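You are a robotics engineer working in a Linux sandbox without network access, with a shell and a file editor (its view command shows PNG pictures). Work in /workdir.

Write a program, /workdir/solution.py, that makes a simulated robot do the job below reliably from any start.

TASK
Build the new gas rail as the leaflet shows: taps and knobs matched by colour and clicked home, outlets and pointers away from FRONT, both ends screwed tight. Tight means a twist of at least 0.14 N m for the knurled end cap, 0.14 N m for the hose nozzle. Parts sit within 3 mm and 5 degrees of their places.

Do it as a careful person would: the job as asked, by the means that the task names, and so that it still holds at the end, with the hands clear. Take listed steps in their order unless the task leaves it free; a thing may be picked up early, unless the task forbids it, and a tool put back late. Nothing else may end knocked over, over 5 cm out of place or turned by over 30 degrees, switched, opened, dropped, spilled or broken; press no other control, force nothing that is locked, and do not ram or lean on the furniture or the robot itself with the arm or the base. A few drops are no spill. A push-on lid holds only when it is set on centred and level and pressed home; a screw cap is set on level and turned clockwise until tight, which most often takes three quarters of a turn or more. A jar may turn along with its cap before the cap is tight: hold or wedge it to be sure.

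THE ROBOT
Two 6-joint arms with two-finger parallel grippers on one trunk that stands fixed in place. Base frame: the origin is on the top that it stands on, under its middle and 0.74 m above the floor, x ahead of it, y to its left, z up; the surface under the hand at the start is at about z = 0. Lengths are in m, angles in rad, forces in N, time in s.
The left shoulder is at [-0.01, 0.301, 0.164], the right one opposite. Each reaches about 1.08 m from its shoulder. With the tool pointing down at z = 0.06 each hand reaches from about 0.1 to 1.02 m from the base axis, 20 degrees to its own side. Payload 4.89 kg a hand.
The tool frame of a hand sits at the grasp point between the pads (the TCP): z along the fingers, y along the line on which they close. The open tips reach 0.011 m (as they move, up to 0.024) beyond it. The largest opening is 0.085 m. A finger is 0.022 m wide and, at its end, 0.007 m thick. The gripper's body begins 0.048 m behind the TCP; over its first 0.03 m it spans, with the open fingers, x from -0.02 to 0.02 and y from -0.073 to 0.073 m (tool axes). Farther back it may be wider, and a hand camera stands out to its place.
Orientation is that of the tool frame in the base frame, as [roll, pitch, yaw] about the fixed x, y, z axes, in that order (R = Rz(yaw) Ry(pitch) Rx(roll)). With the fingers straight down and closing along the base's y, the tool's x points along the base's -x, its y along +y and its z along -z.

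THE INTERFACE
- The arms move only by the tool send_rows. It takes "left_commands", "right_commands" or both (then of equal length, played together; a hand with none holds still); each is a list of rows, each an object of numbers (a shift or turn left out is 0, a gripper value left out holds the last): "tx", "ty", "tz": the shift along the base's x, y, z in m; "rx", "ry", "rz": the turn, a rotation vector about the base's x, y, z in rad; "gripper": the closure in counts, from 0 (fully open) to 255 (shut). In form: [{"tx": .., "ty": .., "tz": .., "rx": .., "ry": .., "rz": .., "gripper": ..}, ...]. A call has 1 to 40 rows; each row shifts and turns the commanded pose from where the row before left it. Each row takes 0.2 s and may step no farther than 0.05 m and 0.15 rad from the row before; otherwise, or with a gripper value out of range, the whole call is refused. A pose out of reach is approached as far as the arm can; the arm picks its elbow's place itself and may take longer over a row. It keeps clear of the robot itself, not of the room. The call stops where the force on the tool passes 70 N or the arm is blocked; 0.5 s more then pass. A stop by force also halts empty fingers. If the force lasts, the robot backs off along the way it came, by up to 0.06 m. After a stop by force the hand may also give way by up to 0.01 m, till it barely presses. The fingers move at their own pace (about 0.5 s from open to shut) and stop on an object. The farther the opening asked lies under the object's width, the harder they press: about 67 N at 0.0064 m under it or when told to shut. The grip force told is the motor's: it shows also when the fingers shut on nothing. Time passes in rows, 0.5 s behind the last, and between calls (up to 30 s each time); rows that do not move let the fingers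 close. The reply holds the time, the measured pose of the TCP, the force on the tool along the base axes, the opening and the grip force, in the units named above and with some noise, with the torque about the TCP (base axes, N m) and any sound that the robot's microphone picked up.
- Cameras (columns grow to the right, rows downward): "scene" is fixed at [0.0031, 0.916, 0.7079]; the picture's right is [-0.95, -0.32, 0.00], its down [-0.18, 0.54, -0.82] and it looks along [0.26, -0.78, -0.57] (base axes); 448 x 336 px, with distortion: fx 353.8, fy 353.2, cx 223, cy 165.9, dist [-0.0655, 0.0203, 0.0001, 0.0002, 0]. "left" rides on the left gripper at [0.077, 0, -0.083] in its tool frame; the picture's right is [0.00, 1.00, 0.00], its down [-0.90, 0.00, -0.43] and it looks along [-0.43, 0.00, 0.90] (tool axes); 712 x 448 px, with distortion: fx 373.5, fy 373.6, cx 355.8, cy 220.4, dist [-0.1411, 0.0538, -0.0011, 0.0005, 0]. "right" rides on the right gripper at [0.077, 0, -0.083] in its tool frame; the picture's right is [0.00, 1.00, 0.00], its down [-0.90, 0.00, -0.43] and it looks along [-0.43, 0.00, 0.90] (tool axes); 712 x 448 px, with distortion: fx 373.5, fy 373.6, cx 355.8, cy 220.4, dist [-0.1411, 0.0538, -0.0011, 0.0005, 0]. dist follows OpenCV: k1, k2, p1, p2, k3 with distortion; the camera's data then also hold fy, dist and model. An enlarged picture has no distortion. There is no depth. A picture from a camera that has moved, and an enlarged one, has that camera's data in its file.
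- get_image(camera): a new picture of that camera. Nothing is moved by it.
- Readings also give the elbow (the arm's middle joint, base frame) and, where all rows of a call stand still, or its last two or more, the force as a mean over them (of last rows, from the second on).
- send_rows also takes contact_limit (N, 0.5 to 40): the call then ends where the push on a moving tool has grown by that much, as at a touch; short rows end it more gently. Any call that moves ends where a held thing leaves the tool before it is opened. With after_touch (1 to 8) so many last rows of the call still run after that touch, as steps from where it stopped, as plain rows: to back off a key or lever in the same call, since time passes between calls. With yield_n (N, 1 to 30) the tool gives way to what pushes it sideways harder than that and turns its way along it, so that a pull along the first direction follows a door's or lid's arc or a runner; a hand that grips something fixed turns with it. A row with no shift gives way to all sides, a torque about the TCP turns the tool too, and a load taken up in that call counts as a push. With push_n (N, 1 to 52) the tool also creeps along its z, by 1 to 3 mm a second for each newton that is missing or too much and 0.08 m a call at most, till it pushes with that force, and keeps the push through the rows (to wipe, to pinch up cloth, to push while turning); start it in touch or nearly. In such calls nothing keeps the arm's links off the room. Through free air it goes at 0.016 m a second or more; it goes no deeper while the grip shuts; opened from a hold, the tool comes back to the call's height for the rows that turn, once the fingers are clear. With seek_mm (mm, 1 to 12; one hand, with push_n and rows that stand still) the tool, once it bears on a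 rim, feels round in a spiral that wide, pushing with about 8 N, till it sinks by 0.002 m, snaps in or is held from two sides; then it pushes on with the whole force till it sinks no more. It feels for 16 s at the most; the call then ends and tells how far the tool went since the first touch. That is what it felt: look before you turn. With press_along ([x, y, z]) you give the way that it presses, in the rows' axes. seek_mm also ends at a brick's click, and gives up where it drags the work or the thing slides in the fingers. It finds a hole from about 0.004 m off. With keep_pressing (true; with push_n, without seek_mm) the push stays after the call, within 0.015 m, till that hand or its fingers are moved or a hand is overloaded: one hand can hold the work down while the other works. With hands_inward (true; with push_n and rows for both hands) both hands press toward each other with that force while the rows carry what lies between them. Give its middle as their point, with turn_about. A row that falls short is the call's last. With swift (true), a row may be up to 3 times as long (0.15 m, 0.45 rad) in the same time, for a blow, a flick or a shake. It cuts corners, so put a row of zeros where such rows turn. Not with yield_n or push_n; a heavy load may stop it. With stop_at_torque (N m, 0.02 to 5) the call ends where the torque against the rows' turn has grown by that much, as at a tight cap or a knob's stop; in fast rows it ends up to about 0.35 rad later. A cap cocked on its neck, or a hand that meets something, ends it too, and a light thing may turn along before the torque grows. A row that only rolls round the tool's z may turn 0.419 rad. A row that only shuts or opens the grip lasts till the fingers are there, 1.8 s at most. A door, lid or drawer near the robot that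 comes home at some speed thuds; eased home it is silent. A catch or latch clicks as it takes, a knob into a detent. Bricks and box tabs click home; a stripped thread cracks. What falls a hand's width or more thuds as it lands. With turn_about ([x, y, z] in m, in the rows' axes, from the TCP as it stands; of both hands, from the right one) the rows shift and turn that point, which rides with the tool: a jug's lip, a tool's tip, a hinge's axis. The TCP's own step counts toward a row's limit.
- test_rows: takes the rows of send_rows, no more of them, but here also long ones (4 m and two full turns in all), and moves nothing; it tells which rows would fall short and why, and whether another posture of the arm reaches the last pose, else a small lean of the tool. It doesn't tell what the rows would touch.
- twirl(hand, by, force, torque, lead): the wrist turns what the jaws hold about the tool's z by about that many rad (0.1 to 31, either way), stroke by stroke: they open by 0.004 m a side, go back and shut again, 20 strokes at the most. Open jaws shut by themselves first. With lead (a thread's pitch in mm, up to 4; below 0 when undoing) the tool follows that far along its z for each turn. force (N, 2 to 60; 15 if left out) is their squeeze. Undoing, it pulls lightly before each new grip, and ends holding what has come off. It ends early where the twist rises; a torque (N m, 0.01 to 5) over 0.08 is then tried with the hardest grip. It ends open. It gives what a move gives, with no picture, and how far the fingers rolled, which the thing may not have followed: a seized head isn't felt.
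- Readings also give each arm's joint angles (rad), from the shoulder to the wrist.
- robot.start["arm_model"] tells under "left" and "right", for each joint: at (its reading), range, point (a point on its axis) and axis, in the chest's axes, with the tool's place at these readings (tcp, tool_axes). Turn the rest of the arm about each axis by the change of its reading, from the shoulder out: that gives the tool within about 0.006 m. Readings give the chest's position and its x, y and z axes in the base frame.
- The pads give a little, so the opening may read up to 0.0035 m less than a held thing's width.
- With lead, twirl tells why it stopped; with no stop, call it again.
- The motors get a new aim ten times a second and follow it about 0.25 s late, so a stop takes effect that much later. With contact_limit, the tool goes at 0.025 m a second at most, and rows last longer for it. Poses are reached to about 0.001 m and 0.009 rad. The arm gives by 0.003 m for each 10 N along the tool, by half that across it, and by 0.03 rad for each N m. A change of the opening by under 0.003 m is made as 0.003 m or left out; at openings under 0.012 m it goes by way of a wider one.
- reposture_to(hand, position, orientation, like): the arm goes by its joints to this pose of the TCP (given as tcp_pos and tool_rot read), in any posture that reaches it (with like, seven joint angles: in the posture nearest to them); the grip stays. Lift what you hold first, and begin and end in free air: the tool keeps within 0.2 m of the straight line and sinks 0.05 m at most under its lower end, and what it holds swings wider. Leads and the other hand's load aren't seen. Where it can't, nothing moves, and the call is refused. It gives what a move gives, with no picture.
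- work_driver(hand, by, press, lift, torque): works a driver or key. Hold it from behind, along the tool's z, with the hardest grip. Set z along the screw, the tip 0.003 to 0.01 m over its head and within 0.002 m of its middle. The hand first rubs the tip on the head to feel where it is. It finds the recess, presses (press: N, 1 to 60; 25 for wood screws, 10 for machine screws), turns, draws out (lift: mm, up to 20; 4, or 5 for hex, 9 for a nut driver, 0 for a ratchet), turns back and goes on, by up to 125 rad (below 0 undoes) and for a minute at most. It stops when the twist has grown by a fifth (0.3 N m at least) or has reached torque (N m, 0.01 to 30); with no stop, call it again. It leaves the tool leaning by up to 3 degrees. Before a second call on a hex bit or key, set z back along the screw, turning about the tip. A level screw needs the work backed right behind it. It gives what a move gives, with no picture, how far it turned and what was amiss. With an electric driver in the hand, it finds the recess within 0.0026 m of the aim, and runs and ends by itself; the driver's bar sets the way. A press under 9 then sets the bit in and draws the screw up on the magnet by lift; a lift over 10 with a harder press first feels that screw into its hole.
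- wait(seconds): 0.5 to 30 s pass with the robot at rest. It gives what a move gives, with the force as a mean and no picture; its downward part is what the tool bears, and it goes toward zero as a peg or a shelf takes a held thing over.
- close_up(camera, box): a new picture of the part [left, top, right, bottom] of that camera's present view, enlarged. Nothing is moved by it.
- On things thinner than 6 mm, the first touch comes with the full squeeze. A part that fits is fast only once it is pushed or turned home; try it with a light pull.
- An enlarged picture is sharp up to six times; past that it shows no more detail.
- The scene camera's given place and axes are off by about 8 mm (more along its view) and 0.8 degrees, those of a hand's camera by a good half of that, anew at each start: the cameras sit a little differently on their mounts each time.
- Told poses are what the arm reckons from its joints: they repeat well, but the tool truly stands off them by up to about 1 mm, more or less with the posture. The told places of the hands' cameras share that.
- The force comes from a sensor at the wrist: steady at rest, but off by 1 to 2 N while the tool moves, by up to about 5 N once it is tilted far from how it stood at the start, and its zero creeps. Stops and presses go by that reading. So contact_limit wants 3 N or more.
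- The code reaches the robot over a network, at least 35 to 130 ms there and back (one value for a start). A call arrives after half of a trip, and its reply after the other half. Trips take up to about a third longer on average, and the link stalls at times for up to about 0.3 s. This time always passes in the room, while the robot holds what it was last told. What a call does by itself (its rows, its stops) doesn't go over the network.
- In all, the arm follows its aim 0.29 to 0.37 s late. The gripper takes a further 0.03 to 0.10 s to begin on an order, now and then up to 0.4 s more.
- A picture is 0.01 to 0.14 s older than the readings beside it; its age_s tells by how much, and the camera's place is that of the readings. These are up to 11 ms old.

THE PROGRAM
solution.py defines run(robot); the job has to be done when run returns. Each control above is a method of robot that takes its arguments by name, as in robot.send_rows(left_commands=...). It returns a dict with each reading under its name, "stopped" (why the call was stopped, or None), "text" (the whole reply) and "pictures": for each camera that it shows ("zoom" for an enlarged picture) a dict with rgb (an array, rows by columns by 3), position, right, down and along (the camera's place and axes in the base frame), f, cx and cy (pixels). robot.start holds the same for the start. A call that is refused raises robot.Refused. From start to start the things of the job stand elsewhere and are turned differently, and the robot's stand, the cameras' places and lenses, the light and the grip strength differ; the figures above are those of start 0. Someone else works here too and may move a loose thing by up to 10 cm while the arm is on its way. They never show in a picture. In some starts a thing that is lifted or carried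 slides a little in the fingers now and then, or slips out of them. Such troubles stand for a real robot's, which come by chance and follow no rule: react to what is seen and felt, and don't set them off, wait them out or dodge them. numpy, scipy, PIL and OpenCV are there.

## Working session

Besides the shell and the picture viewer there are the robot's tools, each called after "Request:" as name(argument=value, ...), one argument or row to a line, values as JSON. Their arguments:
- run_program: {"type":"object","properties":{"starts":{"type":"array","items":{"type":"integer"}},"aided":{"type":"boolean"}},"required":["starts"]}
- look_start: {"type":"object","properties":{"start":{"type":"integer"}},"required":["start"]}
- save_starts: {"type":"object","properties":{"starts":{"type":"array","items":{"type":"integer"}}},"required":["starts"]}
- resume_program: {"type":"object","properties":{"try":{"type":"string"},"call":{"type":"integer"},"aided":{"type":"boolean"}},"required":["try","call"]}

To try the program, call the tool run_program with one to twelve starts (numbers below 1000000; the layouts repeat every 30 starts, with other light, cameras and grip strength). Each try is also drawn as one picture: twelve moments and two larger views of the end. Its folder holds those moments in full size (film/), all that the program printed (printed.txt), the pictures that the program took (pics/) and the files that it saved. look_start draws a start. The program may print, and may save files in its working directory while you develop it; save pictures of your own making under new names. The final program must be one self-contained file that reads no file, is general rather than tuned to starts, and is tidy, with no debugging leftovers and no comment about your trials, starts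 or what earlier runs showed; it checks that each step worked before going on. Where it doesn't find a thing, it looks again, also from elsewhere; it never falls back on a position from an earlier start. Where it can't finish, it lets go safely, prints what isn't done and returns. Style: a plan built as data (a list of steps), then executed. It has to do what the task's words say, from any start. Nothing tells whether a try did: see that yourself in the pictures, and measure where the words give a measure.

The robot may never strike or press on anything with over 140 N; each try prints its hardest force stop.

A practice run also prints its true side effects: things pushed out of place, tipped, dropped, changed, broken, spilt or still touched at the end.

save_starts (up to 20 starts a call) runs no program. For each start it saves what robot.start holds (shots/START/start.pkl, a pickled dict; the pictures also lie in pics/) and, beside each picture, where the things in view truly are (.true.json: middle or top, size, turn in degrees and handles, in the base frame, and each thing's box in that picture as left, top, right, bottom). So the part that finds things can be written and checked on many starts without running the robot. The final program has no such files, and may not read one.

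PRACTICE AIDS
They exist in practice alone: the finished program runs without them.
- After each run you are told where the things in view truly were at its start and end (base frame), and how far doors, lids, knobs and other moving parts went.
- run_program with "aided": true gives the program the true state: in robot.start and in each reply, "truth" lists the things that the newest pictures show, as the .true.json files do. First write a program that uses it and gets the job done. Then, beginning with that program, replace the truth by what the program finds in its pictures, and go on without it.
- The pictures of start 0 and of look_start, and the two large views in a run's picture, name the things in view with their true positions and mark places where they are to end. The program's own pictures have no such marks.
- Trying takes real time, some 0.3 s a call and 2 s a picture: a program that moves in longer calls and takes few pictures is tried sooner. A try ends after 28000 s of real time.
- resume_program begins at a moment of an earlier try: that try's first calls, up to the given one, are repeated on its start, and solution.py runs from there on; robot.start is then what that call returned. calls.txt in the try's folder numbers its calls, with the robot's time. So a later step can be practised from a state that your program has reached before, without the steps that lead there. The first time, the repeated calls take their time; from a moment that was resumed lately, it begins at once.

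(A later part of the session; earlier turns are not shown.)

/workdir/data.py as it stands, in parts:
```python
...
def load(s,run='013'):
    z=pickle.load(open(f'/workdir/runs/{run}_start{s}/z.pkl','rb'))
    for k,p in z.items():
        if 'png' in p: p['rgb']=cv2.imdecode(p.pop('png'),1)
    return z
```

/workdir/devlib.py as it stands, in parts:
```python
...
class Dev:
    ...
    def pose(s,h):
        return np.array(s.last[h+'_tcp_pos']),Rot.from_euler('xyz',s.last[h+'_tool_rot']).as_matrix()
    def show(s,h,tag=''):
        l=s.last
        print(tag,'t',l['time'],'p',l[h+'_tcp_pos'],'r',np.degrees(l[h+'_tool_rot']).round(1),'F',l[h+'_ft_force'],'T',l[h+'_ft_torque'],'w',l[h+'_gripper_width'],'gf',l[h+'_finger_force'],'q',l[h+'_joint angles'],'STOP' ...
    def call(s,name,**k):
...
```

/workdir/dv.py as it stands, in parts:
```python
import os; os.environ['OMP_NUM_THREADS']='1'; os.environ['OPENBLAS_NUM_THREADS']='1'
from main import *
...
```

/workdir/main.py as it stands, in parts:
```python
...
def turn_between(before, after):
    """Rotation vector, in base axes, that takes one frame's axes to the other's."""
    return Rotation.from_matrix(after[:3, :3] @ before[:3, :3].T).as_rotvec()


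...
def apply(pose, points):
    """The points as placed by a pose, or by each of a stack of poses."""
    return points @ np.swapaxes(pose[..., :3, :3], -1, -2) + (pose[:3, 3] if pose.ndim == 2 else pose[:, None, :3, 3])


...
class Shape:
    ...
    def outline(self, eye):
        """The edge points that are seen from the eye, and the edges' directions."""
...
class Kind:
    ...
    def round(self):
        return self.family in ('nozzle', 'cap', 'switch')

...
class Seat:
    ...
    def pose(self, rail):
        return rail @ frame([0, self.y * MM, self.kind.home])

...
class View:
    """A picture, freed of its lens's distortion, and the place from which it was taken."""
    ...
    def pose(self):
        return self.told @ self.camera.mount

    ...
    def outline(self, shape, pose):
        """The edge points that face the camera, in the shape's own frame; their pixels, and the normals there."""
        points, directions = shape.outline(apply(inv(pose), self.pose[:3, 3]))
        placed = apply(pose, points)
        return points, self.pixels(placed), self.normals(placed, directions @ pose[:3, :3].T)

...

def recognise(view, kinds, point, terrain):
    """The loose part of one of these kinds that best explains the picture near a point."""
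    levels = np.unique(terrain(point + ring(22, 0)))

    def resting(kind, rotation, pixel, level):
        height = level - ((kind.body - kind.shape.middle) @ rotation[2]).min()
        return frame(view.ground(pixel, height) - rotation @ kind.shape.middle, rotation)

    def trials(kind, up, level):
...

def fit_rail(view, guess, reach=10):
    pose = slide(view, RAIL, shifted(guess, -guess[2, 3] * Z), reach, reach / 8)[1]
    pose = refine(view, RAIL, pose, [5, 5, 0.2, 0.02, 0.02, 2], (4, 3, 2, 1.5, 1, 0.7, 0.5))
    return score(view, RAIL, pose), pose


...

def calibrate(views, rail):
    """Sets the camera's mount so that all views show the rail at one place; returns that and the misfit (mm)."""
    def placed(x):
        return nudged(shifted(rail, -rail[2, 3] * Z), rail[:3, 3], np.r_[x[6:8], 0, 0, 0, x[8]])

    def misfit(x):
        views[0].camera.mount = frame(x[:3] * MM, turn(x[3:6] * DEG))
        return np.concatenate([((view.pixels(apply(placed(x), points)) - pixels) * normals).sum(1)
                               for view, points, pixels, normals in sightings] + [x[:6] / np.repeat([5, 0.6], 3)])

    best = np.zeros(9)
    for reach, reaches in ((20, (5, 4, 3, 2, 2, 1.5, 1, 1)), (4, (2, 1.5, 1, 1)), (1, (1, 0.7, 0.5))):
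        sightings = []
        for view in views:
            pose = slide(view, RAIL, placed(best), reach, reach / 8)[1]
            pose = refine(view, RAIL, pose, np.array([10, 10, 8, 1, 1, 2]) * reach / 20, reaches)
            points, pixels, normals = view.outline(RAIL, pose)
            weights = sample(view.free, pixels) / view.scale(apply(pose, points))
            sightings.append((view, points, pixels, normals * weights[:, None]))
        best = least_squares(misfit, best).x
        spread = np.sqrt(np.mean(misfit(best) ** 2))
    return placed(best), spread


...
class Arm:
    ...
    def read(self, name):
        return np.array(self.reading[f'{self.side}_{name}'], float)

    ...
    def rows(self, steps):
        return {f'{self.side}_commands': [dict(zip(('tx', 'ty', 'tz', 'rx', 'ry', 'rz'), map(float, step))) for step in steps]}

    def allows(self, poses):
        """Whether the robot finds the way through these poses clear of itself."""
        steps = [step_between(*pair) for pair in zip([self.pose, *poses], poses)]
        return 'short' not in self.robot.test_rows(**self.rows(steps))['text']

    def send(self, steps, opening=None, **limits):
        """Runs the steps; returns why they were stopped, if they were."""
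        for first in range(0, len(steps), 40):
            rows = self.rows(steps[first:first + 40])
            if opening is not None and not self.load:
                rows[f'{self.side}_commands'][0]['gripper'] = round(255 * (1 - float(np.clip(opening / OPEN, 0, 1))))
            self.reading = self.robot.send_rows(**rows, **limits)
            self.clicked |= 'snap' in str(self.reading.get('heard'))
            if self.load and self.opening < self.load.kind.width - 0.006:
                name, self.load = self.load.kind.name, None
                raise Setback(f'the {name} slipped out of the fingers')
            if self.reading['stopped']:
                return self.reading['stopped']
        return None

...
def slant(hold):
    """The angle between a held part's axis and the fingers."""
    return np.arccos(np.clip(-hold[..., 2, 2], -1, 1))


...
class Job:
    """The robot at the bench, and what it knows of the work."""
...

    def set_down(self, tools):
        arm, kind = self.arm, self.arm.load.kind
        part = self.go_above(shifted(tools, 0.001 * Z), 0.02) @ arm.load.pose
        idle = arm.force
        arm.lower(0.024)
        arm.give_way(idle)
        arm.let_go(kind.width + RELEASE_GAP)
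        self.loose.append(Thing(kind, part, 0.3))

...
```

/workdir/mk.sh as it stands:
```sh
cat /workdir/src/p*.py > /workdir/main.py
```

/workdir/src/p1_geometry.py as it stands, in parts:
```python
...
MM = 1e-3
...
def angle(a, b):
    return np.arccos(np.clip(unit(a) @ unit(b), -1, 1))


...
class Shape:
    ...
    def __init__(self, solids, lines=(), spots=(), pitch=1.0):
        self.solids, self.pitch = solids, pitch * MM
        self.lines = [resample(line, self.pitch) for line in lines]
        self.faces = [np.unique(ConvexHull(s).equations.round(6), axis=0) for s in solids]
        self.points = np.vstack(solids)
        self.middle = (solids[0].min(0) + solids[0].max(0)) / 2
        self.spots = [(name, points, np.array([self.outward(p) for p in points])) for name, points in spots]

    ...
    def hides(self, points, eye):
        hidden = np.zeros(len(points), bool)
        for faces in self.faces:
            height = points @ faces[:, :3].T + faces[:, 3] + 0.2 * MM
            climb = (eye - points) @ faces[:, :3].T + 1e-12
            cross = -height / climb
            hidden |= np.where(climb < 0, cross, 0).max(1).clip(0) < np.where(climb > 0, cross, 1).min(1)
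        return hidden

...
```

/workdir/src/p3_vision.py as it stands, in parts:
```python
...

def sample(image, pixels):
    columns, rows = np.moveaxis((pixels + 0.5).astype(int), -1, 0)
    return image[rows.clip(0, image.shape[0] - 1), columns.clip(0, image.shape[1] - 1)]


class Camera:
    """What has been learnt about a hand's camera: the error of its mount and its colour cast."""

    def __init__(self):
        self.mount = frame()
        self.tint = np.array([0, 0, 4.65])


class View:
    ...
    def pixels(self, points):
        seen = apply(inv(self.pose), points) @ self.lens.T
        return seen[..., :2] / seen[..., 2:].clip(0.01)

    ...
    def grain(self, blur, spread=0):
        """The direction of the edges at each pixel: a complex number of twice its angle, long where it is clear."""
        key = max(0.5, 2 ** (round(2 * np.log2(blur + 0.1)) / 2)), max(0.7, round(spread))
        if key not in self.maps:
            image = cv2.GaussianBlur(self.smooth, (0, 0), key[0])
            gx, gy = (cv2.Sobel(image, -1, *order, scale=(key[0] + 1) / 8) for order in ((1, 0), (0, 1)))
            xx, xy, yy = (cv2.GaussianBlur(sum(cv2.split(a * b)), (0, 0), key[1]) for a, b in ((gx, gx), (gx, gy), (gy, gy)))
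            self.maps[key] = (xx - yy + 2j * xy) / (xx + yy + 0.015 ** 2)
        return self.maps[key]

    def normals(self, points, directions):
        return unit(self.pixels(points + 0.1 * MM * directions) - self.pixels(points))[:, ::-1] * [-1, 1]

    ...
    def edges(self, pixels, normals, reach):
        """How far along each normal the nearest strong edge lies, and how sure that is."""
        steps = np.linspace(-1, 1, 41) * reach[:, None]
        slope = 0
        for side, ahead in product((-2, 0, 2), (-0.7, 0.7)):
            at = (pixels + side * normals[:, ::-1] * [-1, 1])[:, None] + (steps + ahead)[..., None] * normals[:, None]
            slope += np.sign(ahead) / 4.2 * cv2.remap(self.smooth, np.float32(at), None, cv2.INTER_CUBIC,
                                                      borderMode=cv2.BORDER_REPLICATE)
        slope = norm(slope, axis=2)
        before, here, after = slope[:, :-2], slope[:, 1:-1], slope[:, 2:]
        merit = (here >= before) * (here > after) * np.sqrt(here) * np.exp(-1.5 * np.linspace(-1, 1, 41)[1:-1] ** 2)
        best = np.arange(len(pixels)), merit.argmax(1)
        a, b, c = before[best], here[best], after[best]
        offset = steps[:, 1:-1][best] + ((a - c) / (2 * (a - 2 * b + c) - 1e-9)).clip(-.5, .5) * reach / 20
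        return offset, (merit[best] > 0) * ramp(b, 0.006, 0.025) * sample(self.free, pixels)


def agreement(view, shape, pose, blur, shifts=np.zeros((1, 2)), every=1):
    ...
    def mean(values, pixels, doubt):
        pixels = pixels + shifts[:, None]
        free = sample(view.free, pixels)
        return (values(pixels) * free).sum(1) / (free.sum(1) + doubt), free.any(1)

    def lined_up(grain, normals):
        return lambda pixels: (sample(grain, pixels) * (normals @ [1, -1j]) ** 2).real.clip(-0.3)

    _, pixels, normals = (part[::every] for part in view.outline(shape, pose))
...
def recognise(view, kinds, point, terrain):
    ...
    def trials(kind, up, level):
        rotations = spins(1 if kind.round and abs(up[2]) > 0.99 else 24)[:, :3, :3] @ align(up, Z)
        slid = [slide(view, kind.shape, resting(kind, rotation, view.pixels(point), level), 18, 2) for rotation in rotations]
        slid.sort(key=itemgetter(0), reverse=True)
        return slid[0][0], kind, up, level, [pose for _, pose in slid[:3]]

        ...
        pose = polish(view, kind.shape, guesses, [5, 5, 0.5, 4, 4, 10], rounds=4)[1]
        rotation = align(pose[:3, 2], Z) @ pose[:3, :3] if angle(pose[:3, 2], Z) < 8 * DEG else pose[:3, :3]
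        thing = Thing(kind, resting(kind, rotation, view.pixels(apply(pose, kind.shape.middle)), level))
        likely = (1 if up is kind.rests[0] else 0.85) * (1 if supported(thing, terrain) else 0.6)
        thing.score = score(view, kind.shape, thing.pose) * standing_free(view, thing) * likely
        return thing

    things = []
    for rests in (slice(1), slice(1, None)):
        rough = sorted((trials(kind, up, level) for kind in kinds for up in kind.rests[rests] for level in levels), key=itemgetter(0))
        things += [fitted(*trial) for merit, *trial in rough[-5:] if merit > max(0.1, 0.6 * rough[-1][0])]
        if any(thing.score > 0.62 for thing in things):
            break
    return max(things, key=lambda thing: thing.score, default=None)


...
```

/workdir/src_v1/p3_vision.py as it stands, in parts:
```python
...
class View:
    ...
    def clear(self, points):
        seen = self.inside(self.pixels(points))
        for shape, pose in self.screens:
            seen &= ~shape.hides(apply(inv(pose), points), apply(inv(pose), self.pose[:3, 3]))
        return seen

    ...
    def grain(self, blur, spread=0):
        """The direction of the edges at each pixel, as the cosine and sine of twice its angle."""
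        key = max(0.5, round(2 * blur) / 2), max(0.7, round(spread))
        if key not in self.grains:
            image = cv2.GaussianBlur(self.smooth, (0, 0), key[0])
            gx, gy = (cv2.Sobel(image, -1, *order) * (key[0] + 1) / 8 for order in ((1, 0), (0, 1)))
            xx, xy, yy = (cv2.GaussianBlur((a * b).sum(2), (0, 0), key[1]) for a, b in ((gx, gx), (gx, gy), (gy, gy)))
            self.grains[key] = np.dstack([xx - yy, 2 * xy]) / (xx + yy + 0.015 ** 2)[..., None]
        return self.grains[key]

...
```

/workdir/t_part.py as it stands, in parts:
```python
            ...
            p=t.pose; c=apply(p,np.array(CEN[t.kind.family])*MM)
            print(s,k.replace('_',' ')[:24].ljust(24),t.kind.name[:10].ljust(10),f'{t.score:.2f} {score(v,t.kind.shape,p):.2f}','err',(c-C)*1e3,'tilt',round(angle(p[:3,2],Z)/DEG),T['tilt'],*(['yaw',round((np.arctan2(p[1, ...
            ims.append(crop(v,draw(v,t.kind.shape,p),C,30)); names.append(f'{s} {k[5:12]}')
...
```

```bash
cd /workdir && python - <<'E'
p='src/p3_vision.py'; s=open(p).read()
a=s.index("def sample("); b=s.index("class Camera")
s=s[:a]+'''def sample(image, pixels, how=cv2.INTER_NEAREST):
    """The image's values at a pixel, or at a list or table of pixels."""
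    if not np.size(pixels):
        return np.zeros(pixels.shape[:-1] + image.shape[2:])
    values = cv2.remap(image, np.array(pixels, np.float32, ndmin=3), None, how, borderMode=cv2.BORDER_REPLICATE)
    return values.reshape(pixels.shape[:-1] + image.shape[2:])


'''+s[b:]
s=s.replace('''"""The direction of the edges at each pixel: a complex number of twice its angle, long where it is clear."""''','''"""The direction of the edges at each pixel, as the cosine and sine of twice its angle."""''')
s=s.replace("self.maps[key] = (xx - yy + 2j * xy) / (xx + yy + 0.015 ** 2)","self.maps[key] = np.dstack([xx - yy, 2 * xy]) / (xx + yy + 0.015 ** 2)[..., None]")
s=s.replace('''        return lambda pixels: (sample(grain, pixels) * (normals @ [1, -1j]) ** 2).real.clip(-0.3)
''','''        wanted = np.float32(np.c_[normals[:, 0] ** 2 - normals[:, 1] ** 2, 2 * normals.prod(1)])
        return lambda pixels: np.einsum('spc,pc->sp', sample(grain, pixels), wanted).clip(-0.3)
''')
s=s.replace("        pixels = pixels + shifts[:, None]\n","        pixels = np.float32(pixels) + np.float32(shifts)[:, None]\n")
a=s.index("        steps = np.linspace(-1, 1, 41)"); b=s.index("        before, here, after")
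s=s[:a]+'''        shares = np.linspace(-1, 1, 25)
        at = np.float32(pixels[:, None] + (shares * reach[:, None])[..., None] * normals[:, None])
        across, along = np.float32(normals[:, None]), np.float32(normals[:, None, ::-1] * [-1, 1])
        slope = norm(sum(sign / 4.2 * sample(self.smooth, at + 0.7 * sign * across + side * along, cv2.INTER_LINEAR)
                         for sign, side in product((-1, 1), (-2, 0, 2))), axis=2)
'''+s[b:]
s=s.replace("np.exp(-1.5 * np.linspace(-1, 1, 41)[1:-1] ** 2)","np.exp(-1.5 * shares[1:-1] ** 2)")
s=s.replace("offset = steps[:, 1:-1][best] + ((a - c) / (2 * (a - 2 * b + c) - 1e-9)).clip(-.5, .5) * reach / 20","offset = reach * (shares[1 + best[1]] + ((a - c) / (2 * (a - 2 * b + c) - 1e-9)).clip(-.5, .5) / 12)")
s=s.replace('''    for rests in (slice(1), slice(1, None)):
        rough = sorted((trials(kind, up, level) for kind in kinds for up in kind.rests[rests] for level in levels), key=itemgetter(0))
''','''    for toppled in (False, True):
        rough = sorted((trials(kind, up, level) for kind in kinds for up in kind.rests for level in levels
                        if toppled == (not kind.round and up is not Z)), key=itemgetter(0))
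''').replace("thing.score > 0.62","thing.score > 0.45")
open(p,'w').write(s)
p='src/p1_geometry.py'; s=open(p).read()
a=s.index("        hidden = np.zeros(len(points), bool)"); b=s.index("        return hidden")
s=s[:a]+'''        hidden, starts, rays = np.zeros(len(points), bool), np.float32(points.T), np.float32((eye - points).T)
        for faces in self.faces:
            climb = faces[:, :3] @ rays + 1e-12
            cross = -(faces[:, :3] @ starts + faces[:, 3:] + 0.2 * MM) / climb
            hidden |= (cross * (climb < 0)).max(0) < np.where(climb > 0, cross, 1).min(0)
'''+s[b:]
s=s.replace("[np.unique(ConvexHull(s).equations.round(6), axis=0) for s in solids]","[np.unique(np.float32(ConvexHull(s).equations.round(6)), axis=0) for s in solids]")
open(p,'w').write(s)
E
sh mk.sh; python t_part.py | awk '{ $3=""; print }' | cut -c1-130 > /tmp/o.txt; grep -E 'tap|cap' /tmp/o.txt; grep -c . /tmp/o.txt; grep -E 'swit|nozz|knob' /tmp/o.txt | awk '{for(i=1;i<=NF;i++) if($i=="tilt") if(($(i+1)-$(i+2))^2>4) print}'; awk '{s+=$NF} END {print s}' /tmp/o.txt
```

```text
2 left  knurled end ca end cap 0.56 0.63 err [1.2 1.3 0. ] tilt 0 0 0.3s
2 left  knurled end ca end cap 0.58 0.58 err [-0.8 -0.1 0. ] tilt 0 0 0.2s
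7 left  knurled end ca end cap 0.55 0.57 err [ 2.2 -1.3 0. ] tilt 0 0 0.2s
7 left  knurled end ca end cap 0.58 0.60 err [ 1.4 -0.5 0. ] tilt 0 0 0.2s
13 left  knurled end ca end cap 0.59 0.60 err [0.9 1.6 0. ] tilt 0 0 0.2s
13 left  knurled end ca end cap 0.61 0.61 err [-0.4 0.6 0. ] tilt 0 0 0.2s
19 left  knurled end ca end cap 0.33 0.52 err [0.2 1.7 0.1] tilt 88 87 0.4s
19 left  knurled end ca end cap 0.33 0.44 err [-0.1 -0.1 -0.1] tilt 89 87 0.4s
22 left  knurled end ca end cap 0.54 0.57 err [0.2 0.7 0. ] tilt 0 0 0.3s
22 left  knurled end ca end cap 0.56 0.59 err [-1.3 0.2 0. ] tilt 0 0 0.4s
24 left  knurled end ca end cap 0.43 0.55 err [1.5 0.7 0. ] tilt 0 0 0.2s
24 left  knurled end ca end cap 0.57 0.59 err [ 0.9 -0.8 0. ] tilt 0 0 0.4s
25 left  knurled end ca end cap 0.33 0.45 err [ 2.8 0.9 -0. ] tilt 89 87 0.4s
25 left  knurled end ca end cap 0.29 0.43 err [ 1.7 0. -0.1] tilt 91 87 0.6s
26 left  knurled end ca end cap 0.52 0.62 err [-0.1 -0.4 0. ] tilt 0 0 0.3s
26 left  knurled end ca end cap 0.58 0.60 err [-0.8 -1.2 0. ] tilt 0 0 0.4s
2 left  medium gas tap green tap 0.55 0.62 err [-1. 0.1 -0.5] tilt 0 0 yaw 0.7 1.2s
7 left  medium gas tap green tap 0.58 0.62 err [ 1.4 -0.7 -0.5] tilt 0 0 yaw 0.3 1.2s
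13 left  medium gas tap green tap 0.56 0.59 err [-0.7 1.4 -0.5] tilt 0 0 yaw 0.2 1.2s
19 left  medium gas tap green tap 0.64 0.68 err [ 0.1 0.6 -0.5] tilt 0 0 yaw 0.4 0.7s
22 left  medium gas tap green tap 0.64 0.67 err [-1.2 0.4 -0.5] tilt 0 0 yaw 0.6 1.3s
24 left  medium gas tap green tap 0.52 0.57 err [ 0.9 -0. -0.5] tilt 0 0 yaw 0.2 1.5s
25 left  medium gas tap green tap 0.56 0.60 err [ 0.6 1.8 -0.5] tilt 0 0 yaw -0.7 1.5s
26 left  medium gas tap green tap 0.54 0.59 err [-1. -0.8 -0.5] tilt 0 0 yaw 0.2 0.6s
88
7 right  ignition swit ignition s 0.60 0.77 err [-0.4 -1.5 -1.3] tilt 37 42 0.9s
22 right  ignition swit ignition s 0.44 0.72 err [-1. 1.4 -1.3] tilt 19 26 0.6s
26 right  ignition swit ignition s 0.41 0.55 err [-0.5 -0.9 -0.1] tilt 47 42 1.1s
47.8
```

```bash
cd /workdir && cat > dev.py <<'E'
"""Development wrapper: logs to log.txt and saves overlays; main.py stays clean."""
import os; os.environ['OMP_NUM_THREADS']='1'; os.environ['OPENBLAS_NUM_THREADS']='1'
import sys,time,functools,traceback,importlib.util,pickle
import numpy as np, cv2
cv2.setNumThreads(1)
spec=importlib.util.spec_from_file_location('main','/workdir/main.py'); m=importlib.util.module_from_spec(spec); sys.modules['main']=m; spec.loader.exec_module(m)
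np.set_printoptions(precision=1,suppress=True,linewidth=200)
S=dict(t=0,n=0,job=None,k=0,truth=None,depth=0,bad=0,calls=0)
MAXBAD,MAXT,MAXCPU=8,1900,420
class Abort(BaseException): pass
LOG=open('log.txt','w')
def log(*a): print(f"{S['t']:6.1f} #{S['calls']}",' '*S['depth'],*a,file=LOG,flush=True)
def P(p): return f"{p[:3,3]*1e3} tilt{m.angle(p[:3,2],m.Z)/m.DEG:.0f} z>{np.arctan2(p[1,2],p[0,2])/m.DEG:.0f} x>{np.arctan2(p[1,0],p[0,0])/m.DEG:.0f}"
_vi=m.View.__init__
def vi(v,p,c): _vi(v,p,c); v.picture=p
m.View.__init__=vi
def draw(v,shape,pose,name,**extra):
    im=np.ascontiguousarray(v.rgb[...,::-1]).copy()
    if shape is not None:
        px=v.outline(shape,pose)[1]
        for u in px[m.sample(v.free,px)>0]: cv2.circle(im,tuple((u*16).round().astype(int)),14,(255,0,255),-1,cv2.LINE_AA,4)
    S['k']+=1; f=f"o{S['k']:03d}_{name.replace(' ','_')}"; cv2.imwrite(f+'.jpg',im,[1,80])
    p=dict(v.picture); p['png']=cv2.imencode('.png',p.pop('rgb'))[1]
    j=S['job']; a=j.arm
    pickle.dump(dict(p=p,mount=v.camera.mount,tint=v.camera.tint,free=np.packbits(v.free),pose=pose,rail=j.rail,board=j.board,tool=a.pose,opening=a.opening,truth=S['truth'],**extra),open(f+'.pkl','wb'))
    return f[:4]
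class Proxy:
    def __init__(s,r): s._r=r; s.start=r.start; s.Refused=r.Refused
    def __getattr__(s,name):
        def f(**k):
            if S['t']>MAXT or S['bad']>MAXBAD or time.process_time()>MAXCPU: raise Abort()
            r=getattr(s._r,name)(**k); S['t']=r.get('time',S['t']); S['calls']+=1
            if name=='send_rows':
                h='left' if 'left_commands' in k else 'right'; rows=k[h+'_commands']
                d=np.array([[x.get(c,0) for c in('tx','ty','tz','rx','ry','rz')] for x in rows]).sum(0)
                log('.',h[0],len(rows),d[:3]*1e3,f'{np.linalg.norm(d[3:]):.2f}',rows[0].get('gripper',''),' '.join(f'{a[:4]}={b}' for a,b in k.items() if 'comm' not in a and 'along' not in a),'->',np.array(r[h+'_tcp_pos'])*1e3,'F',np.array(r[h+'_ft_force']),'Tz',r[h+'_ft_torque'][2],'w',round(r[h+'_gripper_width']*1e3,1),round(r[h+'_finger_force']),'q',round(r[h+'_joint angles'][-1],2),r.get('heard') or '',(r['stopped'] or '').split('hand): ')[-1].split('; the commanded')[0][:110])
            elif name=='test_rows':
                if 'short' in r['text']: log('oracle',r['text'][:200])
            if r.get('truth'): S['truth']=r['truth']['things'] if isinstance(r['truth'],dict) else r['truth']
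            return r
        return f
def wrap(owner,name,after=None,before=None):
    fn=getattr(owner,name)
    @functools.wraps(fn)
    def g(*a,**k):
        if before: log(*before(*a,**k))
        S['depth']+=1; t0=time.process_time()
        try: r=fn(*a,**k)
        finally: S['depth']-=1
        if after: log(*after(r,*a,**k),f'{time.process_time()-t0:.1f}s')
        return r
    setattr(owner,name,g)
_ji=m.Job.__init__
def ji(j,r): _ji(j,r); S['job']=j
m.Job.__init__=ji
def tr(p):
    if not S['truth']: return ''
    t=min((t for t in S['truth'] if 'centre' in t),key=lambda t:np.linalg.norm(t['centre']-p)); return f"TRUE {t['name'][:12]} {(t['centre']-p)*1e3} y{t.get('yaw')} t{t.get('tilt')}" if np.linalg.norm(t['centre']-p)<.03 else 'JUNK'
def ident(t,v,kinds,point,_):
    f=draw(v,t and t.kind.shape,t and t.pose,'id',kinds=[k.name for k in kinds],point=point,kind=t and t.kind.name,score=t and t.score)
    return ('ID',t.kind.name,f'{t.score:.2f}',t.middle*1e3,P(t.pose).split('] ')[1],len(kinds),f,tr(t.middle)) if t else ('ID none',point*1e3,len(kinds),f,tr(point))
wrap(m,'recognise',ident)
_pol=m.polish
def pol(v,shape,guesses,*a,**k):
    r=_pol(v,shape,guesses,*a,**k)
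    who=sys._getframe(1).f_code.co_name
    if who!='fitted':
        g=guesses[0]; ax=a[1] if len(a)>1 else np.eye(3); kind=[x.name for x in m.KINDS if x.shape is shape][0]
        log('FIT',who,kind,f'{r[0]:.2f}','d',(m.apply(r[1],shape.middle)-m.apply(g,shape.middle))@ax*1e3,m.turn_between(g,r[1])@ax/m.DEG,draw(v,shape,r[1],who,guess=g,kind=kind,score=r[0]))
    return r
m.polish=pol
wrap(m,'fit_rail',lambda r,v,g,*a:('RAIL',f'{r[0]:.2f}',r[1][:3,3]*1e3,(r[1][:3,3]-g[:3,3])*1e3,f'{np.arctan2(r[1][1,0],r[1][0,0])/m.DEG:.2f}',draw(v,m.RAIL,r[1],'rail',guess=g) if r[0]<.45 else ''))
wrap(m,'calibrate',lambda r,v,g:('CAL',len(v),P(r[0]),f'{r[1]:.2f}',v[0].camera.mount[:3,3]*1e3,m.turn_between(np.eye(4),v[0].camera.mount)/m.DEG))
wrap(m.Job,'choose',lambda g,job,t,seat:('GRIP',t.kind.name,g.arm.side,f'cost {g.cost:.1f} lean {m.angle(g.tool[:3,2],-m.Z)/m.DEG:.0f} slant {m.slant(g.load.pose)/m.DEG:.0f} open {g.opening*1e3:.0f}','tool',g.tool[:3,3]*1e3,'hold',g.load.middle*1e3,g.load.pose[:3,2].round(2).tolist(),'goal',g.goals[0][:3,3]*1e3))
def nm(x): return x.kind.name if isinstance(x,m.Seat) else x if isinstance(x,str) else np.array(x)*1e3 if isinstance(x,tuple) else ''
for n in('set_up','put_on','screw','click','inspect','recover','insert','set_down','scan','regrip'):
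    wrap(m.Job,n,before=lambda job,*a,n=n:('==',n,*[nm(x) for x in a]))
for st in m.PLAN: st.actions=tuple(getattr(m.Job,a.__name__) for a in st.actions)
def _print(*a): S['bad']+=1; log('!!',*a); print(f"{S['t']:.0f}",*a)
m.print=_print
def run(robot):
    try: m.run(Proxy(robot))
    except Abort: log('!! ABORT'); print('ABORT')
    except Exception: log('!!',traceback.format_exc()); raise
    finally: log('!! cpu',round(time.process_time()))
E
cat solution.py
```

```text
import sys; sys.path.insert(0,'/workdir')
from dev import run
```

Request:
run_program(
  starts=[0,2,5,19],
  aided=true,
)

```text
start 0: the program ran to its end; ended at 801 s after 618 calls; force stops 0; side effects: none; picture: runs/016_start0/film.png
truly, at the start (base frame, m): ignition switch middle [0.51, -0.181, 0.018], turned -104.0 degrees; ignition switch middle [0.341, -0.13, 0.018], turned 61.0 degrees; small gas tap middle [0.442, 0.338, 0.047], turned 0.0 degrees; small control knob middle [0.442, -0.24, 0.025], turned -70.0 degrees; medium gas tap middle [0.362, 0.338, 0.047], turned 0.0 degrees; medium control knob middle [0.362, -0.24, 0.025], turned -125.0 degrees; large gas tap middle [0.282, 0.338, 0.047], turned 0.0 degrees; large control knob middle [0.282, -0.24, 0.025], turned -80.0 degrees; knurled end cap middle [0.436, 0.454, 0.023], turned 124.0 degrees; hose nozzle middle [0.512, 0.194, 0.026], turned -52.0 degrees; new gas manifold middle [0.372, 0.08, 0.051], turned -90.0 degrees; gas rail work board middle [0.372, 0.08, 0.014], turned -90.0 degrees; wok hob leaflet middle [0.641, -0.155, 0.133], turned -90.0 degrees; orange t-shirt middle [0.368, -0.428, 0.036], its own corners (two of the hem, then the upper outer ends) [[0.372, -0.507, 0.005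], [0.364, -0.435, 0.005], [0.466, -0.379, 0.005], [0.291, -0.483, 0.005]], the middle of its top edge [0.391, -0.344, 0.009], 21% lying open; gas rail leaflet middle [0.651, 0.299, 0.133], turned -91.0 degrees; washing basket middle [0.377, -0.431, 0.04], turned 0.0 degrees
truly, at the end (base frame, m): ignition switch middle [0.372, 0.156, 0.114], turned -74.0 degrees; ignition switch middle [0.372, 0.081, 0.114], turned 111.0 degrees; small gas tap middle [0.38, 0.156, 0.103], turned -90.0 degrees; small control knob middle [0.372, 0.156, 0.135], turned -90.0 degrees; medium gas tap middle [0.38, 0.081, 0.103], turned -90.0 degrees; medium control knob middle [0.372, 0.081, 0.135], turned -90.0 degrees; large gas tap middle [0.38, 0.006, 0.103], turned -89.0 degrees; large control knob middle [0.372, 0.006, 0.135], turned -90.0 degrees; knurled end cap middle [0.372, 0.221, 0.085], turned 85.0 degrees; hose nozzle middle [0.372, -0.059, 0.099], turned 16.0 degrees
144 Setback: the hose nozzle slipped out of the fingers
178 Setback: the hose nozzle is not where it was seen
801 The gas rail is built.

start 2: the program ran to its end; ended at 766 s after 541 calls; force stops 0; side effects: none; picture: runs/016_start2/film.png
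truly, at the start (base frame, m): ignition switch middle [0.416, 0.086, 0.018], turned -107.0 degrees; ignition switch middle [0.247, -0.123, 0.018], turned 86.0 degrees; ignition switch middle [0.153, -0.123, 0.014], turned 95.0 degrees; small gas tap middle [0.392, 0.338, 0.047], turned 0.0 degrees; small control knob middle [0.396, -0.259, 0.025], turned -164.0 degrees; medium gas tap middle [0.312, 0.338, 0.047], turned 0.0 degrees; medium control knob middle [0.295, -0.259, 0.025], turned 135.0 degrees; large gas tap middle [0.232, 0.338, 0.047], turned 0.0 degrees; large control knob middle [0.232, -0.24, 0.025], turned -80.0 degrees; knurled end cap middle [0.424, 0.257, 0.023], turned -84.0 degrees; hose nozzle middle [0.266, 0.424, 0.026], turned -33.0 degrees; wok hob leaflet middle [0.591, -0.155, 0.133], turned -90.0 degrees; gas rail leaflet middle [0.601, 0.332, 0.133], turned -90.0 degrees; orange t-shirt middle [0.318, -0.428, 0.036], its own corners (two of the hem, then the upper outer ends) [[0.322, -0.507, 0.005], [0.314, -0.435, 0.005], [0.416, -0.379, 0.005], [0.241, -0.483, 0.005]], the middle of its top edge [0.341, -0.344, 0.009], 21% lying open; washing basket middle [0.327, -0.431, 0.04], turned 0.0 degrees; new gas manifold middle [0.322, 0.08, 0.051], turned -90.0 degrees
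truly, at the end (base frame, m): ignition switch middle [0.321, 0.155, 0.114], turned -47.0 degrees; ignition switch middle [0.321, 0.081, 0.114], turned 101.0 degrees; small gas tap middle [0.33, 0.155, 0.103], turned -89.0 degrees; small control knob middle [0.322, 0.155, 0.135], turned -89.0 degrees; medium gas tap middle [0.33, 0.081, 0.103], turned -89.0 degrees; medium control knob middle [0.322, 0.08, 0.135], turned -90.0 degrees; large gas tap middle [0.329, 0.005, 0.103], turned -90.0 degrees; large control knob middle [0.321, 0.005, 0.135], turned -89.0 degrees; knurled end cap middle [0.322, 0.22, 0.085], turned -64.0 degrees; hose nozzle middle [0.321, -0.06, 0.099], turned 53.0 degrees
612 Setback: the blue knob slipped out of the fingers
766 The gas rail is built.

start 5: the program ran to its end; ended at 678 s after 519 calls; force stops 0; side effects: none; picture: runs/016_start5/film.png
truly, at the start (base frame, m): ignition switch middle [0.502, -0.067, 0.018], turned 178.0 degrees; ignition switch middle [0.337, -0.175, 0.018], turned -26.0 degrees; ignition switch middle [0.208, -0.21, 0.013], turned 103.0 degrees; small gas tap middle [0.442, 0.288, 0.047], turned 0.0 degrees; small control knob middle [0.46, -0.288, 0.025], turned -10.0 degrees; medium gas tap middle [0.362, 0.288, 0.047], turned 0.0 degrees; medium control knob middle [0.362, -0.29, 0.025], turned -125.0 degrees; large gas tap middle [0.282, 0.288, 0.047], turned 0.0 degrees; large control knob middle [0.282, -0.29, 0.025], turned -80.0 degrees; knurled end cap middle [0.483, 0.173, 0.023], turned -106.0 degrees; hose nozzle middle [0.476, 0.394, 0.026], turned 152.0 degrees; new gas manifold middle [0.372, 0.03, 0.051], turned -90.0 degrees; orange t-shirt middle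 [0.368, -0.478, 0.036], its own corners (two of the hem, then the upper outer ends) [[0.372, -0.557, 0.005], [0.364, -0.485, 0.005], [0.466, -0.429, 0.005], [0.291, -0.533, 0.005]], the middle of its top edge [0.391, -0.394, 0.009], 21% lying open; washing basket middle [0.377, -0.481, 0.04], turned 0.0 degrees; gas rail work board middle [0.372, 0.03, 0.014], turned -90.0 degrees; gas rail leaflet middle [0.641, 0.265, 0.133], turned -90.0 degrees
truly, at the end (base frame, m): ignition switch middle [0.373, 0.03, 0.114], turned 177.0 degrees; ignition switch middle [0.374, 0.105, 0.114], turned 35.0 degrees; small gas tap middle [0.381, 0.105, 0.103], turned -90.0 degrees; small control knob middle [0.373, 0.105, 0.135], turned -90.0 degrees; medium gas tap middle [0.381, 0.03, 0.103], turned -90.0 degrees; medium control knob middle [0.373, 0.03, 0.135], turned -90.0 degrees; large gas tap middle [0.381, -0.045, 0.103], turned -90.0 degrees; large control knob middle [0.373, -0.045, 0.135], turned -90.0 degrees; knurled end cap middle [0.373, 0.17, 0.085], turned -118.0 degrees; hose nozzle middle [0.373, -0.11, 0.099], turned 45.0 degrees
678 The gas rail is built.

start 19: the program ran to its end; ended at 429 s after 229 calls; force stops 0; side effects: none; picture: runs/016_start19/film.png
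truly, at the start (base frame, m): ignition switch middle [0.404, 0.007, 0.018], turned 135.0 degrees; ignition switch middle [0.227, -0.028, 0.018], turned -45.0 degrees; ignition switch middle [0.205, -0.132, 0.018], turned 118.0 degrees; small gas tap middle [0.392, 0.388, 0.047], turned 0.0 degrees; small control knob middle [0.392, -0.19, 0.025], turned -70.0 degrees; medium gas tap middle [0.312, 0.388, 0.047], turned 0.0 degrees; medium control knob middle [0.312, -0.19, 0.025], turned -125.0 degrees; large gas tap middle [0.232, 0.388, 0.047], turned 0.0 degrees; large control knob middle [0.232, -0.19, 0.025], turned -80.0 degrees; knurled end cap middle [0.382, 0.558, 0.013], turned 6.0 degrees; hose nozzle middle [0.437, 0.305, 0.026], turned 121.0 degrees; orange t-shirt middle [0.318, -0.378, 0.036], its own corners (two of the hem, then the upper outer ends) [[0.322, -0.457, 0.005], [0.314, -0.385, 0.005], [0.416, -0.329, 0.005], [0.241, -0.433, 0.005]], the middle of its top edge [0.341, -0.294, 0.009], 21% lying open; wok hob leaflet middle [0.591, -0.105, 0.133], turned -90.0 degrees; washing basket middle [0.327, -0.381, 0.04], turned 0.0 degrees; gas rail leaflet middle [0.6, 0.358, 0.133], turned -91.0 degrees; new gas manifold middle [0.322, 0.13, 0.051], turned -90.0 degrees
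truly, at the end (base frame, m): ignition switch middle [0.404, 0.007, 0.018], turned 135.0 degrees; ignition switch middle [0.227, -0.028, 0.018], turned -45.0 degrees; ignition switch middle [0.205, -0.132, 0.018], turned 118.0 degrees; small gas tap middle [0.392, 0.388, 0.047], turned 0.0 degrees; small control knob middle [0.392, -0.19, 0.025], turned -70.0 degrees; medium gas tap middle [0.312, 0.388, 0.047], turned 0.0 degrees; medium control knob middle [0.312, -0.19, 0.025], turned -125.0 degrees; large gas tap middle [0.232, 0.388, 0.047], turned 0.0 degrees; large control knob middle [0.232, -0.19, 0.025], turned -80.0 degrees; knurled end cap middle [0.382, 0.558, 0.013], turned 6.0 degrees; hose nozzle middle [0.322, -0.01, 0.099], turned -108.0 degrees
245 Setback: the end cap is not where it was seen
275 Setback: the end cap is not where it was seen
309 Setback: the end cap is not where it was seen
342 Setback: the end cap is not where it was seen
358 Setback: the end cap is not where it was seen
362 Setback: there is no way to take the end cap
412 Setback: the end cap is not where it was seen
429 Not done: screw on the end cap; click in the blue tap; click in the green tap; click in the white tap; set a switch on the blue tap; set a switch on the green tap; set a switch on the white tap; click on the blue knob; click on the green knob; click on the white knob
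```

```bash
cd /workdir; ls; wc -l src/*.py dev.py; cat mk.sh
```

```text
__pycache__
cal.pkl
collect13.py
cs.py
data.py
dev.py
devlib.py
dv.py
geo1.py
geo2.py
geo3.py
gt.pkl
lay.py
layouts.txt
main.py
mk.sh
ov.py
pics
runs
sheet.py
shots
solution.py
src
src_v1
start0
t1.py
t_b.py
t_big.py
t_blob.py
t_cal.py
t_f.py
t_gt.py
t_part.py
t_plan.py
tab.py
v
vis0.py
x0.pkl
   13 src/p0_head.py
  130 src/p1_geometry.py
  178 src/p2_shapes.py
  329 src/p3_vision.py
  186 src/p4_arms.py
   99 src/p5_grips.py
  437 src/p6_job.py
   47 src/p7_plan.py
   85 dev.py
 1504 total
cat /workdir/src/p*.py > /workdir/main.py
```

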